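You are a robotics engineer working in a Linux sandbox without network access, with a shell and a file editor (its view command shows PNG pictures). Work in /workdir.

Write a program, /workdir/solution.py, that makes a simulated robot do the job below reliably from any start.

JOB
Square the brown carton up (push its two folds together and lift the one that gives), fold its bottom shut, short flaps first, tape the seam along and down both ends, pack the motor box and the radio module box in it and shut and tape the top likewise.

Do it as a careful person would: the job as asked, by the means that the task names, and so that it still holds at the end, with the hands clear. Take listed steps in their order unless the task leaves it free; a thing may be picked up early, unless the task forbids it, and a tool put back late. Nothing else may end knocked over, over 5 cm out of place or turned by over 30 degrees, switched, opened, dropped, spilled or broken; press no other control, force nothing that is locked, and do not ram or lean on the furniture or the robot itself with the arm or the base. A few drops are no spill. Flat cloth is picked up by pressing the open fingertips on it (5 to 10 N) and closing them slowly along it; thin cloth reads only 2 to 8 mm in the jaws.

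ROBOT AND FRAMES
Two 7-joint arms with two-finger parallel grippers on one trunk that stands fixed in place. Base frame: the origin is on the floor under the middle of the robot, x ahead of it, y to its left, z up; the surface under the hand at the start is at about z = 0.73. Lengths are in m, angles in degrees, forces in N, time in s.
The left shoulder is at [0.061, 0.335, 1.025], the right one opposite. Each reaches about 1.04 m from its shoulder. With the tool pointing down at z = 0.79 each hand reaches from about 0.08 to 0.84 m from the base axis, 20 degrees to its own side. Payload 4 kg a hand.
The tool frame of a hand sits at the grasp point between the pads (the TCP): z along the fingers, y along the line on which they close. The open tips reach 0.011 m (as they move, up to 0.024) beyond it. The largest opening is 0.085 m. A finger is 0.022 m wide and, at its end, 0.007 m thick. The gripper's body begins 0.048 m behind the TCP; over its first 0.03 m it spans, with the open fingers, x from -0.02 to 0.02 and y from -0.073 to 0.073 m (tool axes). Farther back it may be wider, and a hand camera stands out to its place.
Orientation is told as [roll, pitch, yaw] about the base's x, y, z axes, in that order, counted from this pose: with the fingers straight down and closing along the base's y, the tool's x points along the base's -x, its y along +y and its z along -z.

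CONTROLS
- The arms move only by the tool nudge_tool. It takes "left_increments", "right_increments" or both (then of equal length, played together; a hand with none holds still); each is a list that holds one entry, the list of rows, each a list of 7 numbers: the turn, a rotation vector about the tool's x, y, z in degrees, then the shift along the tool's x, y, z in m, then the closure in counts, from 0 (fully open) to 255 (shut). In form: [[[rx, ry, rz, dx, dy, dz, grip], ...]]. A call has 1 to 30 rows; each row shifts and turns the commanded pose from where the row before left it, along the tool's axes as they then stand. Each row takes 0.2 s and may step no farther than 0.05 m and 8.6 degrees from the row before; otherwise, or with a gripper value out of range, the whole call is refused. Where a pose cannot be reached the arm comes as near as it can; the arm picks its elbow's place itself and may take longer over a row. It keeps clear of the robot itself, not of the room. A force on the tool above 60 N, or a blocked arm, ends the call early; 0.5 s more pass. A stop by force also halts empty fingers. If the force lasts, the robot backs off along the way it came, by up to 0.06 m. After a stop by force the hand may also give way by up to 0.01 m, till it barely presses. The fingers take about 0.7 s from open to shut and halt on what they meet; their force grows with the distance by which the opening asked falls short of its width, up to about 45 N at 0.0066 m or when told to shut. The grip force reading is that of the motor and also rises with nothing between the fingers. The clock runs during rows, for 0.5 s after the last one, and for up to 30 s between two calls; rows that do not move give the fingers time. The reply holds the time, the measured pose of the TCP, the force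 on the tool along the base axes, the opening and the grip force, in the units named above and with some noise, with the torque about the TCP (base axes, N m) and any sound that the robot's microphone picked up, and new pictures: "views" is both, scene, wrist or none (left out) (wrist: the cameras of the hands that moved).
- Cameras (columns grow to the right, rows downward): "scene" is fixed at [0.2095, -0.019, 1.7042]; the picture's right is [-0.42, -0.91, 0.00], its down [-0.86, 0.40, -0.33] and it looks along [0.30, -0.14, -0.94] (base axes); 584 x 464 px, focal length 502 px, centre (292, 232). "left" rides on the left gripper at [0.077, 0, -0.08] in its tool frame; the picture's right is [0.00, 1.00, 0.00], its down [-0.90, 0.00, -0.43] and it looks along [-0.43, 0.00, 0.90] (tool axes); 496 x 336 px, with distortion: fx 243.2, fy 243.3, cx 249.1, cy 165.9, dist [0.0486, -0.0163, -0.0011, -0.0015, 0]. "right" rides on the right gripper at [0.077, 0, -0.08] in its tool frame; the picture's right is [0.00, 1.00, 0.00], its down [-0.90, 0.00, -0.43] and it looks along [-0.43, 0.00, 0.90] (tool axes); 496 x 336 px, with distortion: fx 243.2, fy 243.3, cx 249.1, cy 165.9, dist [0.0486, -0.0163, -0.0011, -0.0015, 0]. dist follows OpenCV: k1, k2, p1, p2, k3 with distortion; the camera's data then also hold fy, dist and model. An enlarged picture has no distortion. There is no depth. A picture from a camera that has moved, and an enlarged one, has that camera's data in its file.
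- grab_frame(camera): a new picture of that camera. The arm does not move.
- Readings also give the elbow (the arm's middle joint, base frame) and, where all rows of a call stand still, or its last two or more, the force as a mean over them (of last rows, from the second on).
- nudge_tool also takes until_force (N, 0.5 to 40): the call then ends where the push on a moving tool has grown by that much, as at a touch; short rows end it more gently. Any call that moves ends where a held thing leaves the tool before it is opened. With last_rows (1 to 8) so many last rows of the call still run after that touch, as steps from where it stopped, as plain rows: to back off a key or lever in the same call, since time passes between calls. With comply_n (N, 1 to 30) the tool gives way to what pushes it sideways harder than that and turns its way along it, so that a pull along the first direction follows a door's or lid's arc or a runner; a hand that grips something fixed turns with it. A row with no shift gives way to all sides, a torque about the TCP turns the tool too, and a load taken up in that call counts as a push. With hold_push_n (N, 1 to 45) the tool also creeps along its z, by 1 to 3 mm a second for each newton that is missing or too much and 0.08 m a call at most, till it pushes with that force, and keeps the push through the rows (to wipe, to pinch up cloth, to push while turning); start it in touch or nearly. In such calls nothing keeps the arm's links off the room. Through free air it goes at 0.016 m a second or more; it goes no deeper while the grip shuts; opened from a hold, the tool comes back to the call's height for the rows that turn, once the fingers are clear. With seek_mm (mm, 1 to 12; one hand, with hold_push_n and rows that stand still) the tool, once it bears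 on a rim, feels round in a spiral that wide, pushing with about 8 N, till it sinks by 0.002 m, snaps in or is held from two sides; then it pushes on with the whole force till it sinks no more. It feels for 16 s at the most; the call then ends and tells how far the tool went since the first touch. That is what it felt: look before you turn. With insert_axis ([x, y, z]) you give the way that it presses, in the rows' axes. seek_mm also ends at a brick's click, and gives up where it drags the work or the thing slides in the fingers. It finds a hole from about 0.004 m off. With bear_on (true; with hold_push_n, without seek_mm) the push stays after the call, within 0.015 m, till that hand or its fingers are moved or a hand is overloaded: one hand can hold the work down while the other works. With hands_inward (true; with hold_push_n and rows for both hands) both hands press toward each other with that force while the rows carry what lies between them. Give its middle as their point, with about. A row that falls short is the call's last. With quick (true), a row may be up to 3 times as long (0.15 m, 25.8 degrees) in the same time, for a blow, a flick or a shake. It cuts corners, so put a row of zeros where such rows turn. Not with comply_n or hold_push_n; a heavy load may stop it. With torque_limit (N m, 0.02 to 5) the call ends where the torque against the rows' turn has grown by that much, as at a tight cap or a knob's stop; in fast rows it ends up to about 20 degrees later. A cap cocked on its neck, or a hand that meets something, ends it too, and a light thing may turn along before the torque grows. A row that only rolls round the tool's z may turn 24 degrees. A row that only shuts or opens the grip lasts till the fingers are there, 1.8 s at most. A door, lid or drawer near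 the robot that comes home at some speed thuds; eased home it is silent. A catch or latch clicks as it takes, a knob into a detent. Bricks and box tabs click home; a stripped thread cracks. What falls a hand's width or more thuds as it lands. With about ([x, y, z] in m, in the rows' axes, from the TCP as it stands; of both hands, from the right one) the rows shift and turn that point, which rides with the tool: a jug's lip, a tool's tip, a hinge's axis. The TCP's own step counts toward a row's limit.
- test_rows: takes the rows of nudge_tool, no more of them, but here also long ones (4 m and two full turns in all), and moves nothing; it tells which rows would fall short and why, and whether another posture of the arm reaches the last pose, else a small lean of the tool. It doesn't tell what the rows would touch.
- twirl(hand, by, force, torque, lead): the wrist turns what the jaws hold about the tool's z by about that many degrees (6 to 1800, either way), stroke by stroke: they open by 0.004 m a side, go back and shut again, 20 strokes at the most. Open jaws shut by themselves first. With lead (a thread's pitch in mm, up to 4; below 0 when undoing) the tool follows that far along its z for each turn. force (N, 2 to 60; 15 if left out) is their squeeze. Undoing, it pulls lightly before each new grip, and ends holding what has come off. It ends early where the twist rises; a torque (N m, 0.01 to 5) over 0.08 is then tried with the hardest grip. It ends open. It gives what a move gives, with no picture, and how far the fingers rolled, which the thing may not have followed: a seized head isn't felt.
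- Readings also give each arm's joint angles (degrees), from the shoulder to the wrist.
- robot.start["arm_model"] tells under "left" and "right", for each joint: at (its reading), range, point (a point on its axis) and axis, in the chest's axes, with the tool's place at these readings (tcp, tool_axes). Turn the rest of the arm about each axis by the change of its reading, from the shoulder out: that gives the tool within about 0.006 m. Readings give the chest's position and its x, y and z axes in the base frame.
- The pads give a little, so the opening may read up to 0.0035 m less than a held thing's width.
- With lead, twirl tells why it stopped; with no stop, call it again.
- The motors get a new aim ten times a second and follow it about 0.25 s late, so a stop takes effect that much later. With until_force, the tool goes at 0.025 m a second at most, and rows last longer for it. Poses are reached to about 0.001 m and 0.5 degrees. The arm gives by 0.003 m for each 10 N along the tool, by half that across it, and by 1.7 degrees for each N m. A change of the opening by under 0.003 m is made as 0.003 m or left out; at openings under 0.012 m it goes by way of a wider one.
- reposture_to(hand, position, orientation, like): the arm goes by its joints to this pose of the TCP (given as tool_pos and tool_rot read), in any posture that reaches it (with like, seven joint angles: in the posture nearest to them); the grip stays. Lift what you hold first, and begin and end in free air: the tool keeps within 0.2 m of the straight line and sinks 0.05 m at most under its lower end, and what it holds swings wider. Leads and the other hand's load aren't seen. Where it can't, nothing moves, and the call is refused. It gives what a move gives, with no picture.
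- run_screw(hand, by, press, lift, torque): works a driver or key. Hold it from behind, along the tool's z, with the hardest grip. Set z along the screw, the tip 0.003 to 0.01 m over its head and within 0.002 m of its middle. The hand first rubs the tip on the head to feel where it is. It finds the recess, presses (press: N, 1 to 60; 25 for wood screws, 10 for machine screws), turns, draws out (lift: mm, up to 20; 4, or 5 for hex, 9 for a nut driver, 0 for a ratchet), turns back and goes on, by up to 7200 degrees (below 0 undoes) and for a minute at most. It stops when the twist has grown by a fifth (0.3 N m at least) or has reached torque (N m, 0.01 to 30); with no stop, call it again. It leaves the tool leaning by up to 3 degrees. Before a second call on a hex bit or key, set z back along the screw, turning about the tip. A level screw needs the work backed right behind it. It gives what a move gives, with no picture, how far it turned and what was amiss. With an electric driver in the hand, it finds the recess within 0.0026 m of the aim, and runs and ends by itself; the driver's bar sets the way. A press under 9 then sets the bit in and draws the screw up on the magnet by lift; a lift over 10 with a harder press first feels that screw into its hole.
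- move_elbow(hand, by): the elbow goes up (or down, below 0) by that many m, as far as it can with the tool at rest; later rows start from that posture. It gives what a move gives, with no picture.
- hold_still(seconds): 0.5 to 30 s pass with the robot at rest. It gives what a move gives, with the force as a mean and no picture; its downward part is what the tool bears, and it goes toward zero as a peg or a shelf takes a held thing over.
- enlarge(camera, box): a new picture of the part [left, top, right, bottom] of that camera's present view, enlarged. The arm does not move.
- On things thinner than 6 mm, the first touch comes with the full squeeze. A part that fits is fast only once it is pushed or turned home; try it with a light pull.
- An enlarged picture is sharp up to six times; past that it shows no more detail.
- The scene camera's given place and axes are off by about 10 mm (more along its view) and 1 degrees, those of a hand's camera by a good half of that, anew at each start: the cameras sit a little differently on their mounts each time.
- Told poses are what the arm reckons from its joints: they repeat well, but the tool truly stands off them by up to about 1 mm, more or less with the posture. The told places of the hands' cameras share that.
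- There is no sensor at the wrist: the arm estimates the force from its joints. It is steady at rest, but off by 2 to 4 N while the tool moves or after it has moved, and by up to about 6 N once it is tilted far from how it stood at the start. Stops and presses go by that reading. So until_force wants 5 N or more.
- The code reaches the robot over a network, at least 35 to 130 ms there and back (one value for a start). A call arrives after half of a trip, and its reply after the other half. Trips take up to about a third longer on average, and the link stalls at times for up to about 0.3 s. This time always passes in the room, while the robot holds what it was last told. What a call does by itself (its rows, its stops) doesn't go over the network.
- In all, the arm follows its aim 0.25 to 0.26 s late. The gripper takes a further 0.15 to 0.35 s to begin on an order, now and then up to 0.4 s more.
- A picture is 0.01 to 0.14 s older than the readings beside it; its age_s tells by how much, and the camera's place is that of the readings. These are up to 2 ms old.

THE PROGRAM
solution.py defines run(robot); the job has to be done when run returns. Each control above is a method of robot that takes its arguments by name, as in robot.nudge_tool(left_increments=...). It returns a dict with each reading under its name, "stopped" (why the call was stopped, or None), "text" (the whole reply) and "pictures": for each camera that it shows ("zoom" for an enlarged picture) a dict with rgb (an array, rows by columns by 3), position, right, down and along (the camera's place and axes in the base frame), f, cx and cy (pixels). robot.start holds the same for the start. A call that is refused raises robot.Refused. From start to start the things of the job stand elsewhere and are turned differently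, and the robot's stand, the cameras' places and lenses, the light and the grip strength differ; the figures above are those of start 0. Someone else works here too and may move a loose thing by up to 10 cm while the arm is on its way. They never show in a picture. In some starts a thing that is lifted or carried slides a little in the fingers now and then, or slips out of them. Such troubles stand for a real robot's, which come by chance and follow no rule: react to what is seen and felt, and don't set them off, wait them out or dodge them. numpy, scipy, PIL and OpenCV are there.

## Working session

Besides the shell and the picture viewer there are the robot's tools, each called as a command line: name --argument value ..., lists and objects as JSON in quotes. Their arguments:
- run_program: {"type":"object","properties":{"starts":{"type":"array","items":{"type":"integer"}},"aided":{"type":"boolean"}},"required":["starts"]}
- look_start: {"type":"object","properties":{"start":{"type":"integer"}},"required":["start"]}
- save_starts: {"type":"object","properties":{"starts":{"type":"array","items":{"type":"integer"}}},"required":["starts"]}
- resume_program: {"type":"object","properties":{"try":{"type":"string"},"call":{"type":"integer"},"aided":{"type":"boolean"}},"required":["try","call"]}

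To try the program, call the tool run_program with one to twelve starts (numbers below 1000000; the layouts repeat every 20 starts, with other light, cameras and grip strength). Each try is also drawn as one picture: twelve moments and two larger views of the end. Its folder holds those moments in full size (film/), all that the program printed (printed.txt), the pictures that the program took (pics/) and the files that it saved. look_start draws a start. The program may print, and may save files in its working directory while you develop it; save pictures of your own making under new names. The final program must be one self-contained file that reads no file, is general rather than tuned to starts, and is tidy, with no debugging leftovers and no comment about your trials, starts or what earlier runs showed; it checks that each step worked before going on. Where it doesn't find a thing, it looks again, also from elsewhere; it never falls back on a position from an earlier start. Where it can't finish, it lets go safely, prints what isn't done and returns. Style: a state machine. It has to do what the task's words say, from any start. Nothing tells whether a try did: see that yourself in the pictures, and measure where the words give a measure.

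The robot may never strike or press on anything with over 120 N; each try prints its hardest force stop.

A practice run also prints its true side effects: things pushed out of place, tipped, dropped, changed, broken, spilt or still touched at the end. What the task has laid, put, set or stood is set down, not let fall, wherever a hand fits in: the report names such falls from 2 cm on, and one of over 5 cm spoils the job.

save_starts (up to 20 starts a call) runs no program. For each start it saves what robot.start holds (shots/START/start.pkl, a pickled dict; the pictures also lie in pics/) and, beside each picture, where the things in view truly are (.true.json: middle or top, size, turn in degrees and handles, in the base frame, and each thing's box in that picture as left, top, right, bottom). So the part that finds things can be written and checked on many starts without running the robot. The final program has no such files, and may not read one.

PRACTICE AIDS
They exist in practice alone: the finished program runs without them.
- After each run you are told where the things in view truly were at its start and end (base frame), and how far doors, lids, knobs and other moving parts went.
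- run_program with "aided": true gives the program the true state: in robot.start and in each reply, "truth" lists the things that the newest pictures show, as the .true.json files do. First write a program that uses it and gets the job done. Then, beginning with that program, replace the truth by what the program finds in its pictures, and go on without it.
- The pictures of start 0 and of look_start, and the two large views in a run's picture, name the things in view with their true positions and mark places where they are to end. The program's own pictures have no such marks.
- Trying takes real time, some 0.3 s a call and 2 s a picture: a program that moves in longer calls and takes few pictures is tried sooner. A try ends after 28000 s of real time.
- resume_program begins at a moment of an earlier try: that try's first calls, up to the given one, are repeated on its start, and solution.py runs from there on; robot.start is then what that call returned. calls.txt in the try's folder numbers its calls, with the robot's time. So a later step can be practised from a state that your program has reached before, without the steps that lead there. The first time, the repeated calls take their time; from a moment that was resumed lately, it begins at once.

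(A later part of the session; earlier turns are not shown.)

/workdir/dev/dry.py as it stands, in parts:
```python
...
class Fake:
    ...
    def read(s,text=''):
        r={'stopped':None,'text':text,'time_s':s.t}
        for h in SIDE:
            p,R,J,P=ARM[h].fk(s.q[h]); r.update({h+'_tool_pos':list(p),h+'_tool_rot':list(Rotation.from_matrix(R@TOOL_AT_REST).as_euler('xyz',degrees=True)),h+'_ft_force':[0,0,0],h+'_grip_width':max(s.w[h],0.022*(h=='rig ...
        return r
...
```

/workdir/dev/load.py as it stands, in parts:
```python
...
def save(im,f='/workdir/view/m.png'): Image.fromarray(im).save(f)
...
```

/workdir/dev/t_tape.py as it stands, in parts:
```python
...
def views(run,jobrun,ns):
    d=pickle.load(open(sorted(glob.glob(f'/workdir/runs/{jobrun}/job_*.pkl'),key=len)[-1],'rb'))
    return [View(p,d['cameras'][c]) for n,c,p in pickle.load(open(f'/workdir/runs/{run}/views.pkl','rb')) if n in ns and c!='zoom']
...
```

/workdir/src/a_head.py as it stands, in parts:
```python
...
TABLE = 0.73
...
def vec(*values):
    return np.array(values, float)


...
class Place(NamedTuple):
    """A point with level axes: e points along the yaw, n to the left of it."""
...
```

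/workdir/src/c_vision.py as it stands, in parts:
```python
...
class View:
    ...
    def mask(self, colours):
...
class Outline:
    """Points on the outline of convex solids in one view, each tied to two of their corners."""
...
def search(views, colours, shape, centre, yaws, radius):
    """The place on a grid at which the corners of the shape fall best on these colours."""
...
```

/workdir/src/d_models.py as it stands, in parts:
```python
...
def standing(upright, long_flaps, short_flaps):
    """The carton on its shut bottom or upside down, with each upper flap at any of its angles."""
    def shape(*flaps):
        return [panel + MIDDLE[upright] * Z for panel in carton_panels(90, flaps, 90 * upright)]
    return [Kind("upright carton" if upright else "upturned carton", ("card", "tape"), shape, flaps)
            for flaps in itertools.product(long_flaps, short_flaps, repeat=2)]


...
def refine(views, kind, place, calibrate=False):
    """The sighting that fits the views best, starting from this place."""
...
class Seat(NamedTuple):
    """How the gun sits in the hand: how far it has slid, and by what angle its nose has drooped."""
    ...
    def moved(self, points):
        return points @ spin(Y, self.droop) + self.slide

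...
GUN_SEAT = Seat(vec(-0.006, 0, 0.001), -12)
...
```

View /workdir/view/m.png

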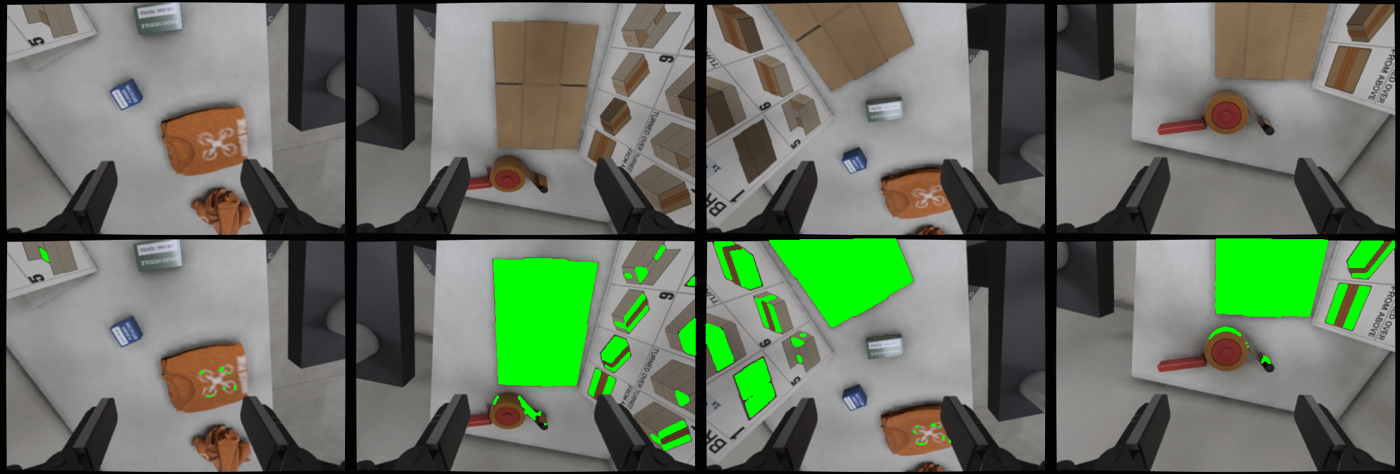

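```bash
cd /workdir && cat > dev/t_s12.py <<'E'
exec(open('/workdir/dev/t_tape.py').read().split("def show")[0])
from PIL import Image
vs=views('081_start12','081_start12',(182,183))
P=Place(vec(0.48,0.011,TABLE),11.5)
ims=[]
for k in standing(False,[0],[60,0]):
    s=refine(vs,k,P); print(k.angles,s.place,s.angles,s.score)
    row=[]
    for v in vs:
        im=(v.rgb*170).clip(0,255).astype(np.uint8); im=cv2.resize(im,None,fx=2,fy=2)
        o=Outline(v,s.solids)
        for p in o.pixels: cv2.circle(im,tuple((2*p+0.5).astype(int)),1,(0,255,0),-1)
        m=cv2.resize(v.mask(k.colours),None,fx=2,fy=2); cv2.drawContours(im,cv2.findContours(m,cv2.RETR_LIST,cv2.CHAIN_APPROX_NONE)[0],-1,(255,0,0),1)
        row.append(im[20:520,200:800])
    ims.append(np.hstack(row))
Image.fromarray(np.vstack(ims[:2])).save('/workdir/view/m.png')
E
python3 dev/t_s12.py
```

```text
(0, 60, 0, 60) Place(centre=array([0.48, 0.01, 0.73]), yaw=np.float64(8.043133497584908)) [-1.45 59.91 -3.43 60.41] 0.7101449275362319
(0, 60, 0, 0) Place(centre=array([0.48, 0.01, 0.73]), yaw=np.float64(8.38273353120999)) [ 4.6  59.97  1.27 -1.04] 0.756544502617801
(0, 0, 0, 60) Place(centre=array([0.48, 0.01, 0.73]), yaw=np.float64(7.917607736553917)) [-1.54  8.96 -3.64 60.4 ] 0.6955503512880562
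(0, 0, 0, 0) Place(centre=array([0.48, 0.01, 0.73]), yaw=np.float64(10.702478135036936)) [ 2.61  8.84  3.75 -0.02] 0.6963350785340314
```

View /workdir/view/m.png

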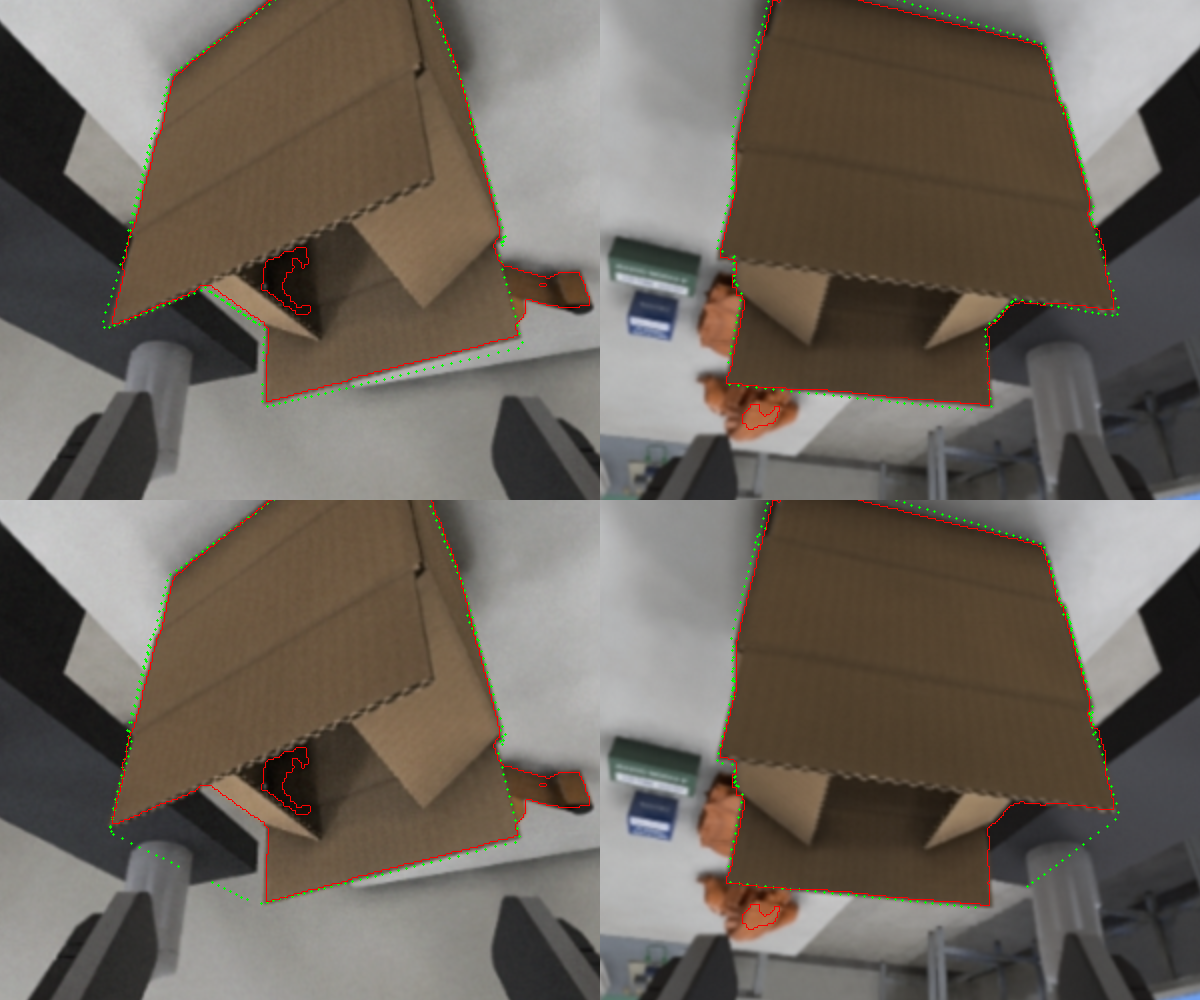

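```bash
cd /workdir && sed -n '/^tape the seam/,/^turn/p' runs/081_start8/log.txt | head -110 | cut -c1-230
```

```text
tape the seam
   [235] t=436 [34, 19, 3, 90, -30, 53, -115] [-1, 19, 6, 89, -31, 81, -66]
   [238] saw upturned carton [ 0.464 -0.14 ] 8.0 [41. 69. 38. 70.] q=0.92 moved 2 err [-0.7 -1.5] 0.0 BBF39 BTF0 BW90 FBF37 FTF1 LBF86 LTF0 LW90 RBF86 RTF0 RW90 (1.4s)
   [245] saw tape gun [ 0.471 -0.664] -4.7 [] q=0.97 moved 54 err [ 0.1 -2.8] -0.7  (0.3s)
   [247] saw tape gun [ 0.472 -0.663] -4.3 [] q=0.87 moved 1 err [ 1. -2.] -0.3  (0.0s)
      [252] confirm tape gun 133/138
      [256] seat [-1.8  0.7  0.2] -13.0 roller [ 3.5  0.7 -4. ] true centre [ 43.6 -17.8  -9.2]
        [264] roller [  20. -126. -129.] 35 FR [ 2.7 -0.4 -3.1] Mz -0.12 FL [ 0. -2. -1.] w 0.0221 J6 102 
        [271] roller [ 124. -127.  -49.] 80 FR [ 1.2  3.7 -1.1] Mz -0.05 FL [ 1. -2. -1.] w 0.0221 J6 113 
      [272] confirm upturned carton 159/162
      [273] seat [-2.5  0.3  0.1] -12.7 roller [ 3.   0.3 -3.3] true centre [ 44.3 -17.9 -10. ]
        [276] roller [124.  -2. -45.] 80 FR [-0.5  1.6 -3.9] Mz -0.01 FL [ 1. -2. -1.] w 0.0221 J6 104 
      [279] run_gun l lag [ 2. -2. 11.] F [ 0. -1.  9.]
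        [281] roller [107.  -4. -44.] 78 FR [ 5.6  2.5 -3.1] Mz -1.09 FL [-2. -1.  9.] w 0.0223 J6 105 rip
        [282] roller [107.  -3.   3.] 79 FR [ 2.9  2.4 -2.3] Mz -0.65 FL [ 0. -2.  8.] w 0.0223 J6 103 rip
        [283] roller [102.  -2.  16.] 78 FR [ 5.9  2.  -2.2] Mz -1.15 FL [-3. -2.  8.] w 0.0221 J6 103 
        [286] roller [53. -2. 11.] 77 FR [ 8.   1.6 -0.8] Mz -1.6 FL [-4. -2.  6.] w 0.0281 J6 103 
      [293] run_gun l lag [-2. -2.  8.] F [-2. -4. 14.]
      [298] heard: snap
        [298] roller [-107.    4.    7.] 24 FR [4.1 4.2 2.9] Mz -0.96 FL [-2. -5. 14.] w 0.0228 J6 81 snap
        [301] roller [-127.    3.   -1.] 4 FR [0.6 2.2 6.5] Mz -1.43 FL [-1. -4. 15.] w 0.0232 J6 68 
        [302] roller [-110.    2.   -1.] 5 FR [-1.9  0.9  2. ] Mz -0.61 FL [-2. -2. 15.] w 0.0232 J6 70 
        [303] roller [-109.    3.  -30.] 4 FR [-0.6  2.6  5.7] Mz -1.23 FL [-2. -2. 15.] w 0.0269 J6 67 
        [307] roller [-106.    7.  -29.] 54 FR [-12.7  -5.4  16.3] Mz -1.42 FL [ 9.  3. 14.] w 0.0313 J6 98 
        [308] roller [-129.    4.  -35.] 52 FR [ 1.3  2.4 10.6] Mz -1.94 FL [ 0. -1. 13.] w 0.0324 J6 94 
   heard {'rip': 2, 'snap': 1}
put the tape gun back
   [308] t=564 [28, 33, -6, 96, -34, 34, -105] [-30, 52, -4, 133, -48, 94, 39]
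pickle Can't pickle <class '<run_path>.Seat'>: import of module '<run_path>' failed
        [315] roller [  15. -125. -129.] 36 FR [ 1.5  1.4 -4.3] Mz -0.01 FL [-0. -3. 12.] w 0.0239 J6 101 
      seat not found
        [324] roller [ 106. -591. -138.] 3 FR [ 0.6 -0.7 -4.7] Mz -0.09 FL [-1. -0.  1.] w 0.0221 J6 65 
   [332] saw tape gun [ 0.489 -0.667] -5.3 [] q=0.88 moved 20 err [ 0.5 -3.2] -0.3  (0.1s)
check the tape
   [332] t=603 [31, 26, -2, 89, -29, 47, -114] [-37, 22, -12, 89, 17, 61, 119]
pickle Can't pickle <class '<run_path>.Seat'>: import of module '<run_path>' failed
   [338] saw upturned carton [ 0.373 -0.106] -2.4 [50. 90. 87. 90.] q=0.62 moved 98 err [-0.9 -2.3] 0.6 BBF48 BTF0 BW92 FBF53 FTF1 LBF89 LTF0 LW88 RBF88 RTF0 (2.1s)
   [341] saw upturned carton [ 0.375 -0.105] -3.0 [49. 90. 54. 90.] q=0.65 moved 2 err [ 1.4 -1.6] 0.0 BBF48 BTF0 BW92 FBF53 FTF1 LBF89 LTF0 LW88 RBF88 RTF0 RW88 (2.4s)
   [361] saw upturned carton [ 0.445 -0.143] 11.3 [49. 90. 54. 90.] q=0.78 moved 6 err [-3.  -1.7] 0.3 BBF48 BTF0 BW92 FBF53 FTF1 LBF89 LTF0 LW88 RBF88 RTF0 RW88 (0.6s)
tape the seam
   [361] t=656 [22, 35, 5, 63, -36, 86, -79] [0, 31, 18, 70, -33, 101, -48]
pickle Can't pickle <class '<run_path>.Seat'>: import of module '<run_path>' failed
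   [364] saw upturned carton [ 0.445 -0.143] 11.3 [49. 72. 54. 71.] q=0.79 moved 0 err [-2.8 -1.7] 0.3 BBF48 BTF0 BW92 FBF53 FTF1 LBF89 LTF0 LW88 RBF88 (3.0s)
   [371] saw tape gun [ 0.49  -0.667] -4.9 [] q=0.87 moved 1 err [ 1.6 -3. ] 0.1  (0.0s)
      [376] confirm tape gun 132/139
      [380] seat [-5.   0.5  0.5] -11.5 roller [1.4 0.5 1.2] true centre [ 41.9 -17.4  -7.6]
        [387] roller [  22. -125. -129.] 35 FR [-0.9  2.4 -2.7] Mz -0.12 FL [ 0. -2.  1.] w 0.0221 J6 105 
        [394] roller [ 127. -125.  -50.] 80 FR [ 0.7  2.4 -2.2] Mz -0.1 FL [ 1. -1.  1.] w 0.0221 J6 114 
      [395] confirm upturned carton 161/169
      [396] seat [-4.   0.4  0.9] -9.5 roller [3.5 0.4 8.1] true centre [ 43.  -17.1  -6.1]
        [399] roller [126.  -1. -46.] 80 FR [ 1.9  2.9 -3.3] Mz -0.36 FL [ 1. -0.  1.] w 0.0221 J6 102 
      [402] run_gun l lag [ 1. -1.  8.] F [-1. -1. 11.]
        [403] roller [109.  -1. -44.] 78 FR [ 6.1  3.1 -1.9] Mz -1.21 FL [-3. -0. 12.] w 0.0228 J6 102 rip
        [404] roller [110.  -0.   2.] 79 FR [ 4.2  2.  -2.3] Mz -0.66 FL [-1. -1. 11.] w 0.0223 J6 102 rip
        [405] roller [97.  0. 13.] 80 FR [ 2.5  4.1 -0.2] Mz -0.31 FL [-1. -0. 11.] w 0.0221 J6 102 
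        [407] roller [46.  1. 13.] 79 FR [3.1 1.7 9. ] Mz -0.57 FL [-1. -0. 10.] w 0.0221 J6 102 rip rip
      [414] run_gun l lag [-0. -1. 10.] F [-2. -1. 13.]
        [420] roller [-102.   -1.    5.] 23 FR [ 1.5 -0.1  4.3] Mz -1.12 FL [-2. -2. 13.] w 0.0228 J6 83 rip rip rip rip rip rip rip rip
        [422] roller [-123.    0.  -11.] 5 FR [ 0.6  3.2 -2.5] Mz -0.25 FL [-2. -2. 13.] w 0.0221 J6 67 
        [423] roller [-109.    1.   -8.] 5 FR [-6.   1.7 -2.7] Mz 0.21 FL [ 1. -4. 12.] w 0.0221 J6 69 rip
        [424] roller [-109.    1.  -42.] 5 FR [-6.3  2.  -3. ] Mz 0.22 FL [ 1. -3. 13.] w 0.0221 J6 65 rip
      [427] heard: snap
        [427] roller [-107.    0.  -42.] 57 FR [-4.8  0.9 -2. ] Mz 0.55 FL [ 1. -3. 12.] w 0.0228 J6 96 snap
        [428] roller [-133.   -1.  -45.] 55 FR [ 1.4  4.2 -3.9] Mz -0.03 FL [ 1. -3. 12.] w 0.0223 J6 92 
   heard {'rip': 14, 'snap': 1}
put the tape gun back
   [428] t=782 [34, 30, 0, 101, -41, 31, -104] [-33, 50, -5, 133, -43, 92, 35]
pickle Can't pickle <class '<run_path>.Seat'>: import of module '<run_path>' failed
        [435] roller [  20. -125. -130.] 35 FR [ 1.7  3.1 -4.2] Mz -0.02 FL [ 1. -2. 12.] w 0.0223 J6 101 
      [437] seat [-2.2  2.2  0.9] -11.9 roller [3.9 2.2 0.2] true centre [ 43.9 -16.3  -7.5]
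        [444] roller [ 113. -606. -137.] 2 FR [ 0.8 -0.6 -4.4] Mz 0.02 FL [ 0. -1.  0.] w 0.0221 J6 67 
      [445] stop: stopped in row 3 (right hand): the force on the tool changed by as much as was asked; the commanded pose now lies on the row's lin
   [452] saw tape gun [ 0.489 -0.667] -5.2 [] q=0.88 moved 2 err [-0.3 -3. ] -0.2  (0.0s)
check the tape
   [452] t=822 [38, 23, 5, 93, -33, 45, -115] [-37, 24, -13, 86, 18, 63, 118]
pickle Can't pickle <class '<run_path>.Seat'>: import of module '<run_path>' failed
   [460] saw upturned carton [ 0.449 -0.141] 12.8 [88. 87. 90. 90.] q=0.78 moved 4 err [-2.8 -2.4] -0.2 BBF90 BTF1 BW93 FBF90 FTF2 LBF90 LTF0 LW87 RBF90 RW87 (2.3s)
      bare 0.0 cos [0.48, 0.72]
      bare 0.0 cos [0.49, -0.7]
      bare 0.0 cos [-0.86, -0.13]
turn the carton upright
tape the seam
   [661] t=1186 [40, 20, 6, 103, -36, 38, -112] [3, 25, 12, 95, -34, 75, -53]
pickle Can't pickle <class '<run_path>.Seat'>: import of module '<run_path>' failed
   [664] saw upright carton [ 0.451 -0.142] 13.1 [43. 67. 42. 68.] q=0.81 moved 1 err [ 2.4 -0.4] 0.1 BBF90 BTF42 BW92 FBF90 FTF41 LBF90 LTF88 LW88 RBF90 RTF88 RW88 (1.5s)
   [671] saw tape gun [ 0.49  -0.667] -5.3 [] q=0.95 moved 1 err [ 0.4 -3.1] -0.3  (0.0s)
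      [676] confirm tape gun 133/140
      [680] seat [-9.1 -0.   2.7] -11.2 roller [-2.5 -0.   4.3] true centre [ 38.  -17.8  -5.4]
        [687] roller [  23. -128.  -58.] 35 FR [ 0.4  1.9 -4.3] Mz -0.1 FL [ 0.  0. -1.] w 0.0221 J6 106 
        [694] roller [ 128. -127.   22.] 80 FR [ 2.3  1.8 -2.3] Mz -0.36 FL [-0. -2. -1.] w 0.0221 J6 115 
      [695] confirm upright carton 195/202
      [696] seat [-8.5  0.4  2.8] -11.0 roller [-1.9  0.4  5. ] true centre [ 37.8 -17.8  -6.2]
        [700] roller [127.  -4. -43.] 80 FR [ 0.7  1.3 -3.1] Mz -0.38 FL [-0. -3. -1.] w 0.0221 J6 107 
      [703] run_gun l lag [ 1. -6.  9.] F [ 0. -2. 12.]
        [705] roller [109.  -5. -43.] 78 FR [ 6.   3.4 -3. ] Mz -1.23 FL [-1. -2. 11.] w 0.0223 J6 106 rip
        [707] roller [107.  -4.   4.] 80 FR [ 0.8  1.2 -4.2] Mz -0.35 FL [-2. -1. 12.] w 0.0221 J6 106 rip
        [709] roller [97. -5. 16.] 80 FR [ 1.7  3.6 -4.2] Mz -0.15 FL [-2. -1. 12.] w 0.0221 J6 106 
        [713] roller [43. -4. 10.] 80 FR [ 2.5  2.  -4.4] Mz -0.29 FL [-2.  0. 11.] w 0.0221 J6 106 
      [720] run_gun l lag [-0. -0. 10.] F [-3.  2. 16.]
        [726] roller [-103.    1.    6.] 23 FR [3.7 1.1 3.4] Mz -1.32 FL [-2.  3. 16.] w 0.0228 J6 78 rip rip rip rip rip rip rip rip
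        [729] roller [-125.    0.  -10.] 5 FR [ 1.4  1.9 -3.5] Mz -0.16 FL [-2.  3. 17.] w 0.0221 J6 67 
        [730] roller [-112.    2.   -7.] 6 FR [-7.2  1.9 -1.8] Mz 0.11 FL [ 2. -1. 15.] w 0.0221 J6 69 rip
        [731] roller [-111.    2.  -42.] 6 FR [-8.6  1.4 -3.7] Mz 0.32 FL [ 2. -1. 14.] w 0.0221 J6 68 rip
      [734] heard: snap
        [734] roller [-110.    2.  -42.] 57 FR [-2.7  2.1 -1.6] Mz 0.56 FL [ 3. -2. 14.] w 0.0232 J6 96 snap
        [735] roller [-135.    0.  -45.] 55 FR [ 2.5  4.  -2.6] Mz -0.22 FL [ 2. -2. 14.] w 0.0223 J6 93 
   heard {'rip': 14, 'snap': 1}
put the tape gun back
   [735] t=1323 [26, 38, -12, 105, -42, 18, -99] [-26, 63, 1, 126, -42, 93, 43]
pickle Can't pickle <class '<run_path>.Seat'>: import of module '<run_path>' failed
```

```bash
cd /workdir && cat > dev/t_seatstat.py <<'E'
import re,sys,glob,numpy as np
exec(open('/workdir/dev/t_tape.py').read().split("def views")[0])
C=vec(0.047,-0.017,0.0)
f=lambda s: np.array(s.split(),float)
for run in args:
  for d in sorted(glob.glob(f'/workdir/runs/{run}_start*')):
    first=None; out=[]
    for l in open(d+'/log.txt'):
        if 'confirm tape gun' in l: first=None
        m=re.search(r'seat \[(.*?)\] (\S+) roller \[(.*?)\] true centre \[(.*?)\]',l)
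        if m:
            s=Seat(f(m[1])/1000,float(m[2])); t=f(m[4])
            k=first is None
            first=first or s
            rel=Seat(*(a-b+c for a,b,c in zip(s,first,GUN_SEAT)))
            if k or 0: out.append(f"droop {s.droop:5.1f} abs {(1000*s.moved(C)-t).round(1)} rel {(1000*rel.moved(C)-t).round(1)}")
    print(d[-8:]); [print('   ',o) for o in out]
E
python3 dev/t_seatstat.py 075 081
```

```text
5_start0
    droop -11.0 abs [-1.4  2.  -0.7] rel [-2.2  0.  -1.9]
    droop -12.0 abs [-1.8  2.3 -0.5] rel [-1.1  0.7 -0.9]
    droop -12.0 abs [-1.5  1.9 -0.4] rel [ 0.1  0.5 -1. ]
    droop -11.4 abs [-1.5  2.3 -0.5] rel [-3.7  0.8  0.7]
5_start1
    droop -10.9 abs [ 2.1 -0.3 -0.4] rel [-0.9 -0.1 -1.2]
_start10
    droop -10.4 abs [ 1.  -1.7  0.9] rel [-1.6  0.2 -0.5]
    droop -12.4 abs [ 1.8 -2.   0.9] rel [-1.5 -0.3 -0.6]
    droop -10.1 abs [ 0.5 -1.4  1.4] rel [-1.6  0.5 -0.8]
    droop -10.3 abs [ 0.3 -1.5  1.1] rel [-0.1  0.3 -0.9]
_start15
    droop -10.3 abs [ 1.9 -0.1  1. ] rel [ 0.3  1.1 -1.7]
    droop -11.9 abs [ 2.7 -0.2  1. ] rel [-1.3  0.3 -1. ]
_start18
    droop -12.4 abs [ 0.   2.  -0.2] rel [ 0.5  0.1 -1.3]
    droop -11.6 abs [ 0.   1.5 -0.3] rel [-2.6  0.8 -0.7]
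5_start7
    droop -11.1 abs [-0.8  0.7  0.8] rel [ 0.2  0.1 -1.2]
    droop -12.2 abs [0.2 0.6 0.3] rel [-2.3  0.1 -0.5]
    droop -11.4 abs [-0.5  0.5  0.1] rel [-1.7  0.3 -1.7]
    droop -10.9 abs [-0.4  1.1  0.5] rel [-1.6  0.9 -1. ]
1_start1
    droop -10.6 abs [1.6 0.4 0.2] rel [ 1.5  0.5 -1.5]
    droop -10.0 abs [ 1.4  0.4 -0.1] rel [-0.7 -0.2 -0.8]
_start12
_start14
    droop -10.5 abs [-1.3  0.8  1.6] rel [ 0.3  0.3 -1.9]
    droop -12.0 abs [-0.9  1.9  1.6] rel [-0.4  0.4 -0.8]
1_start2
    droop -11.6 abs [0.8 1.4 0.5] rel [ 1.9  1.  -1.5]
    droop -11.2 abs [-0.3  0.2  0.9] rel [-1.8  0.4 -0.5]
1_start3
    droop -11.4 abs [-1.6  0.1  0.8] rel [-2.6  0.4 -0.8]
    droop -10.6 abs [-1.3  0.2  0.7] rel [-1.3  0.4 -1.6]
1_start5
1_start6
    droop -10.8 abs [ 0.1 -0.6  2.3] rel [ 0.1  0.6 -1. ]
    droop -10.9 abs [-0.  -0.4  1.9] rel [-1.6  0.7 -0.8]
1_start8
    droop -13.0 abs [ 0.4  1.5 -1.2] rel [-3.6  0.8  0.4]
    droop -11.5 abs [-0.8  0.9 -1.3] rel [-1.9  0.4 -1.2]
    droop -11.2 abs [-1.   0.8 -1. ] rel [ 2.   0.8 -3.4]
```

```bash
cd /workdir && grep -B8 -A8 "not in the fingers" runs/081_start1/log.txt | cut -c1-200; grep -B8 -A8 "not in the fingers" runs/081_start8/log.txt | cut -c1-200; grep -h "inside" runs/081_start*/log.txt | cut -c1-250 | grep "'motor box': np.float64"
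```

```text
   [328] saw upright carton [ 0.441 -0.14 ] 11.1 [2. 0. 2. 1.] q=0.90 moved 1 err [-0.2 -0.1] 0.1 BBF90 BTF1 BW90 FBF90 FTF1 LBF90 LTF0 LW90 RBF90 RTF0 RW90 (0.3s)
pack the boxes
   [328] t=584 [16, 34, -6, 69, -29, 79, -80] [-7, 30, 5, 75, -28, 94, -50]
pickle Can't pickle <class '<run_path>.Seat'>: import of module '<run_path>' failed
   [331] saw upright carton [ 0.441 -0.139] 11.1 [3. 0. 2. 1.] q=0.90 moved 0 err [-0.2  0.2] 0.1 BBF90 BTF1 BW90 FBF90 FTF1 LBF90 LTF0 LW90 RBF90 RTF0 RW90 (0.1s)
   inside {} {'radio module box': array([240., 555.,  16.]), 'motor box': array([216., 438.,  20.])}
   [339] saw radio module box [0.571 0.45 ] 89.9 [] q=1.00 moved 2 err [ 0.7 -1.1] 0.9  (0.1s)
      at [('pack', 1653), ('pick_box', 1343), ('take', 1271)] (array([0.574, 0.449, 0.766]), [-4, 48, 15, 89, -16, 43, -63]) (array([ 0.536, -0.303,  1.081]), [-10, 38, 4, 55, -27, 109, -49])
setback: the radio module box is not in the fingers
pack the boxes
   [352] t=621 [-10, 11, -6, 90, 1, 77, 34] [-13, 12, -8, 90, 2, 78, 33]
pickle Can't pickle <class '<run_path>.Seat'>: import of module '<run_path>' failed
   [356] saw upright carton [ 0.441 -0.139] 11.0 [2. 0. 2. 1.] q=0.90 moved 0 err [-0.1  0.1] -0.0 BBF90 BTF1 BW90 FBF90 FTF1 LBF90 LTF0 LW90 RBF90 RTF0 RW90 (0.1s)
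   inside {} {'radio module box': array([333., 578.,  16.]), 'motor box': array([215., 439.,  20.])}
   [364] saw radio module box [0.657 0.49 ] 88.7 [] q=0.84 moved 95 err [-1.  -0.6] -0.3  (0.2s)
   [370] saw radio module box [0.657 0.491] 89.3 [] q=0.80 moved 0 err [-0.7 -0.5] 0.3  (0.1s)
      [388] confirm upright carton 164/190
   [0] t=0 [47, 36, 3, 49, -2, 93, 135] [0, 20, 37, 84, -12, 79, -140]
   [11] saw flat carton [ 0.413 -0.348] -56.0 [] q=0.94 moved 10 err [ 4.5 -3.6] 0.0  (1.5s)
   cams [ 3.3 -7.5 -1.9  0.3  0.1 -0.2 -0.1] [-3.7  2.  -7.5  0.6  0.1  0.1  0.2]
   edge 0.238 leaflet [ 0.628 -0.22 ] -2 0.239 cloth [0.33  0.146 0.543 0.645] flat [ 0.46  -0.114] site [ 0.45 -0.14] 11 0.021
move the boxes out of the way
   [42] t=58 [0, 11, 8, 91, -1, 77, 38] [-7, 17, 15, 108, -30, 64, -59]
   [49] saw radio module box [0.464 0.036] -65.7 [] q=0.78 moved 10 err [-10.9  -3.7] 0.3  (0.3s)
      at [('clear', 1385), ('pick_box', 1343), ('take', 1271)] (array([0.465, 0.035, 0.786]), [32, 43, -6, 94, 6, 42, 24]) (array([ 0.45, -0.37,  1.06]), [-7, 11, -2, 90, 0, 77, 35])
setback: the radio module box is not in the fingers
move the boxes out of the way
   [59] t=90 [0, 11, 6, 90, -1, 77, 37] [-7, 11, -2, 90, 0, 77, 35]
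   [64] saw radio module box [0.475 0.04 ] -65.5 [] q=0.81 moved 11 err [-2.2 -0.4] 0.5  (0.1s)
   [81] saw motor box [ 0.311 -0.011] -15.6 [] q=0.89 moved 7 err [-1.5  0.2] 1.4  (0.0s)
lay the flat carton ready
   [95] t=152 [14, 40, 5, 68, -3, 70, -9] [-7, 11, -2, 90, 0, 77, 35]
   [99] saw flat carton [ 0.406 -0.344] -55.9 [] q=0.93 moved 1 err [-1.8  0.4] 0.1  (0.2s)
      [104] confirm flat carton 466/468
   inside {'radio module box': np.float64(0.04269588695954386), 'motor box': np.float64(-0.041324461350804816)} {'radio module box': array([43., -0., 23.]), 'motor box': array([-45.,   0.,  27.])}
   inside {'radio module box': np.float64(0.04298492723795749), 'motor box': np.float64(-0.04252446868600078)} {'radio module box': array([43.,  2., 23.]), 'motor box': array([-43.,   1.,  27.])}
   inside {'radio module box': np.float64(0.0413917244210253), 'motor box': np.float64(-0.04542668217463693)} {'radio module box': array([42.,  1., 23.]), 'motor box': array([-43.,  -0.,  27.])}
   inside {'radio module box': np.float64(0.04233595105551073), 'motor box': np.float64(-0.03729278533267054)} {'radio module box': array([43.,  0., 23.]), 'motor box': array([-40.,  -0.,  27.])}
   inside {'radio module box': np.float64(0.04369721605848821), 'motor box': np.float64(-0.05571094269434631)} {'radio module box': array([44.,  0., 23.]), 'motor box': array([-39.,  -0.,  27.])}
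   inside {'radio module box': np.float64(0.038704277602418), 'motor box': np.float64(-0.042220385585028795)} {'radio module box': array([40., -1., 23.]), 'motor box': array([-44.,  -1.,  27.])}
```

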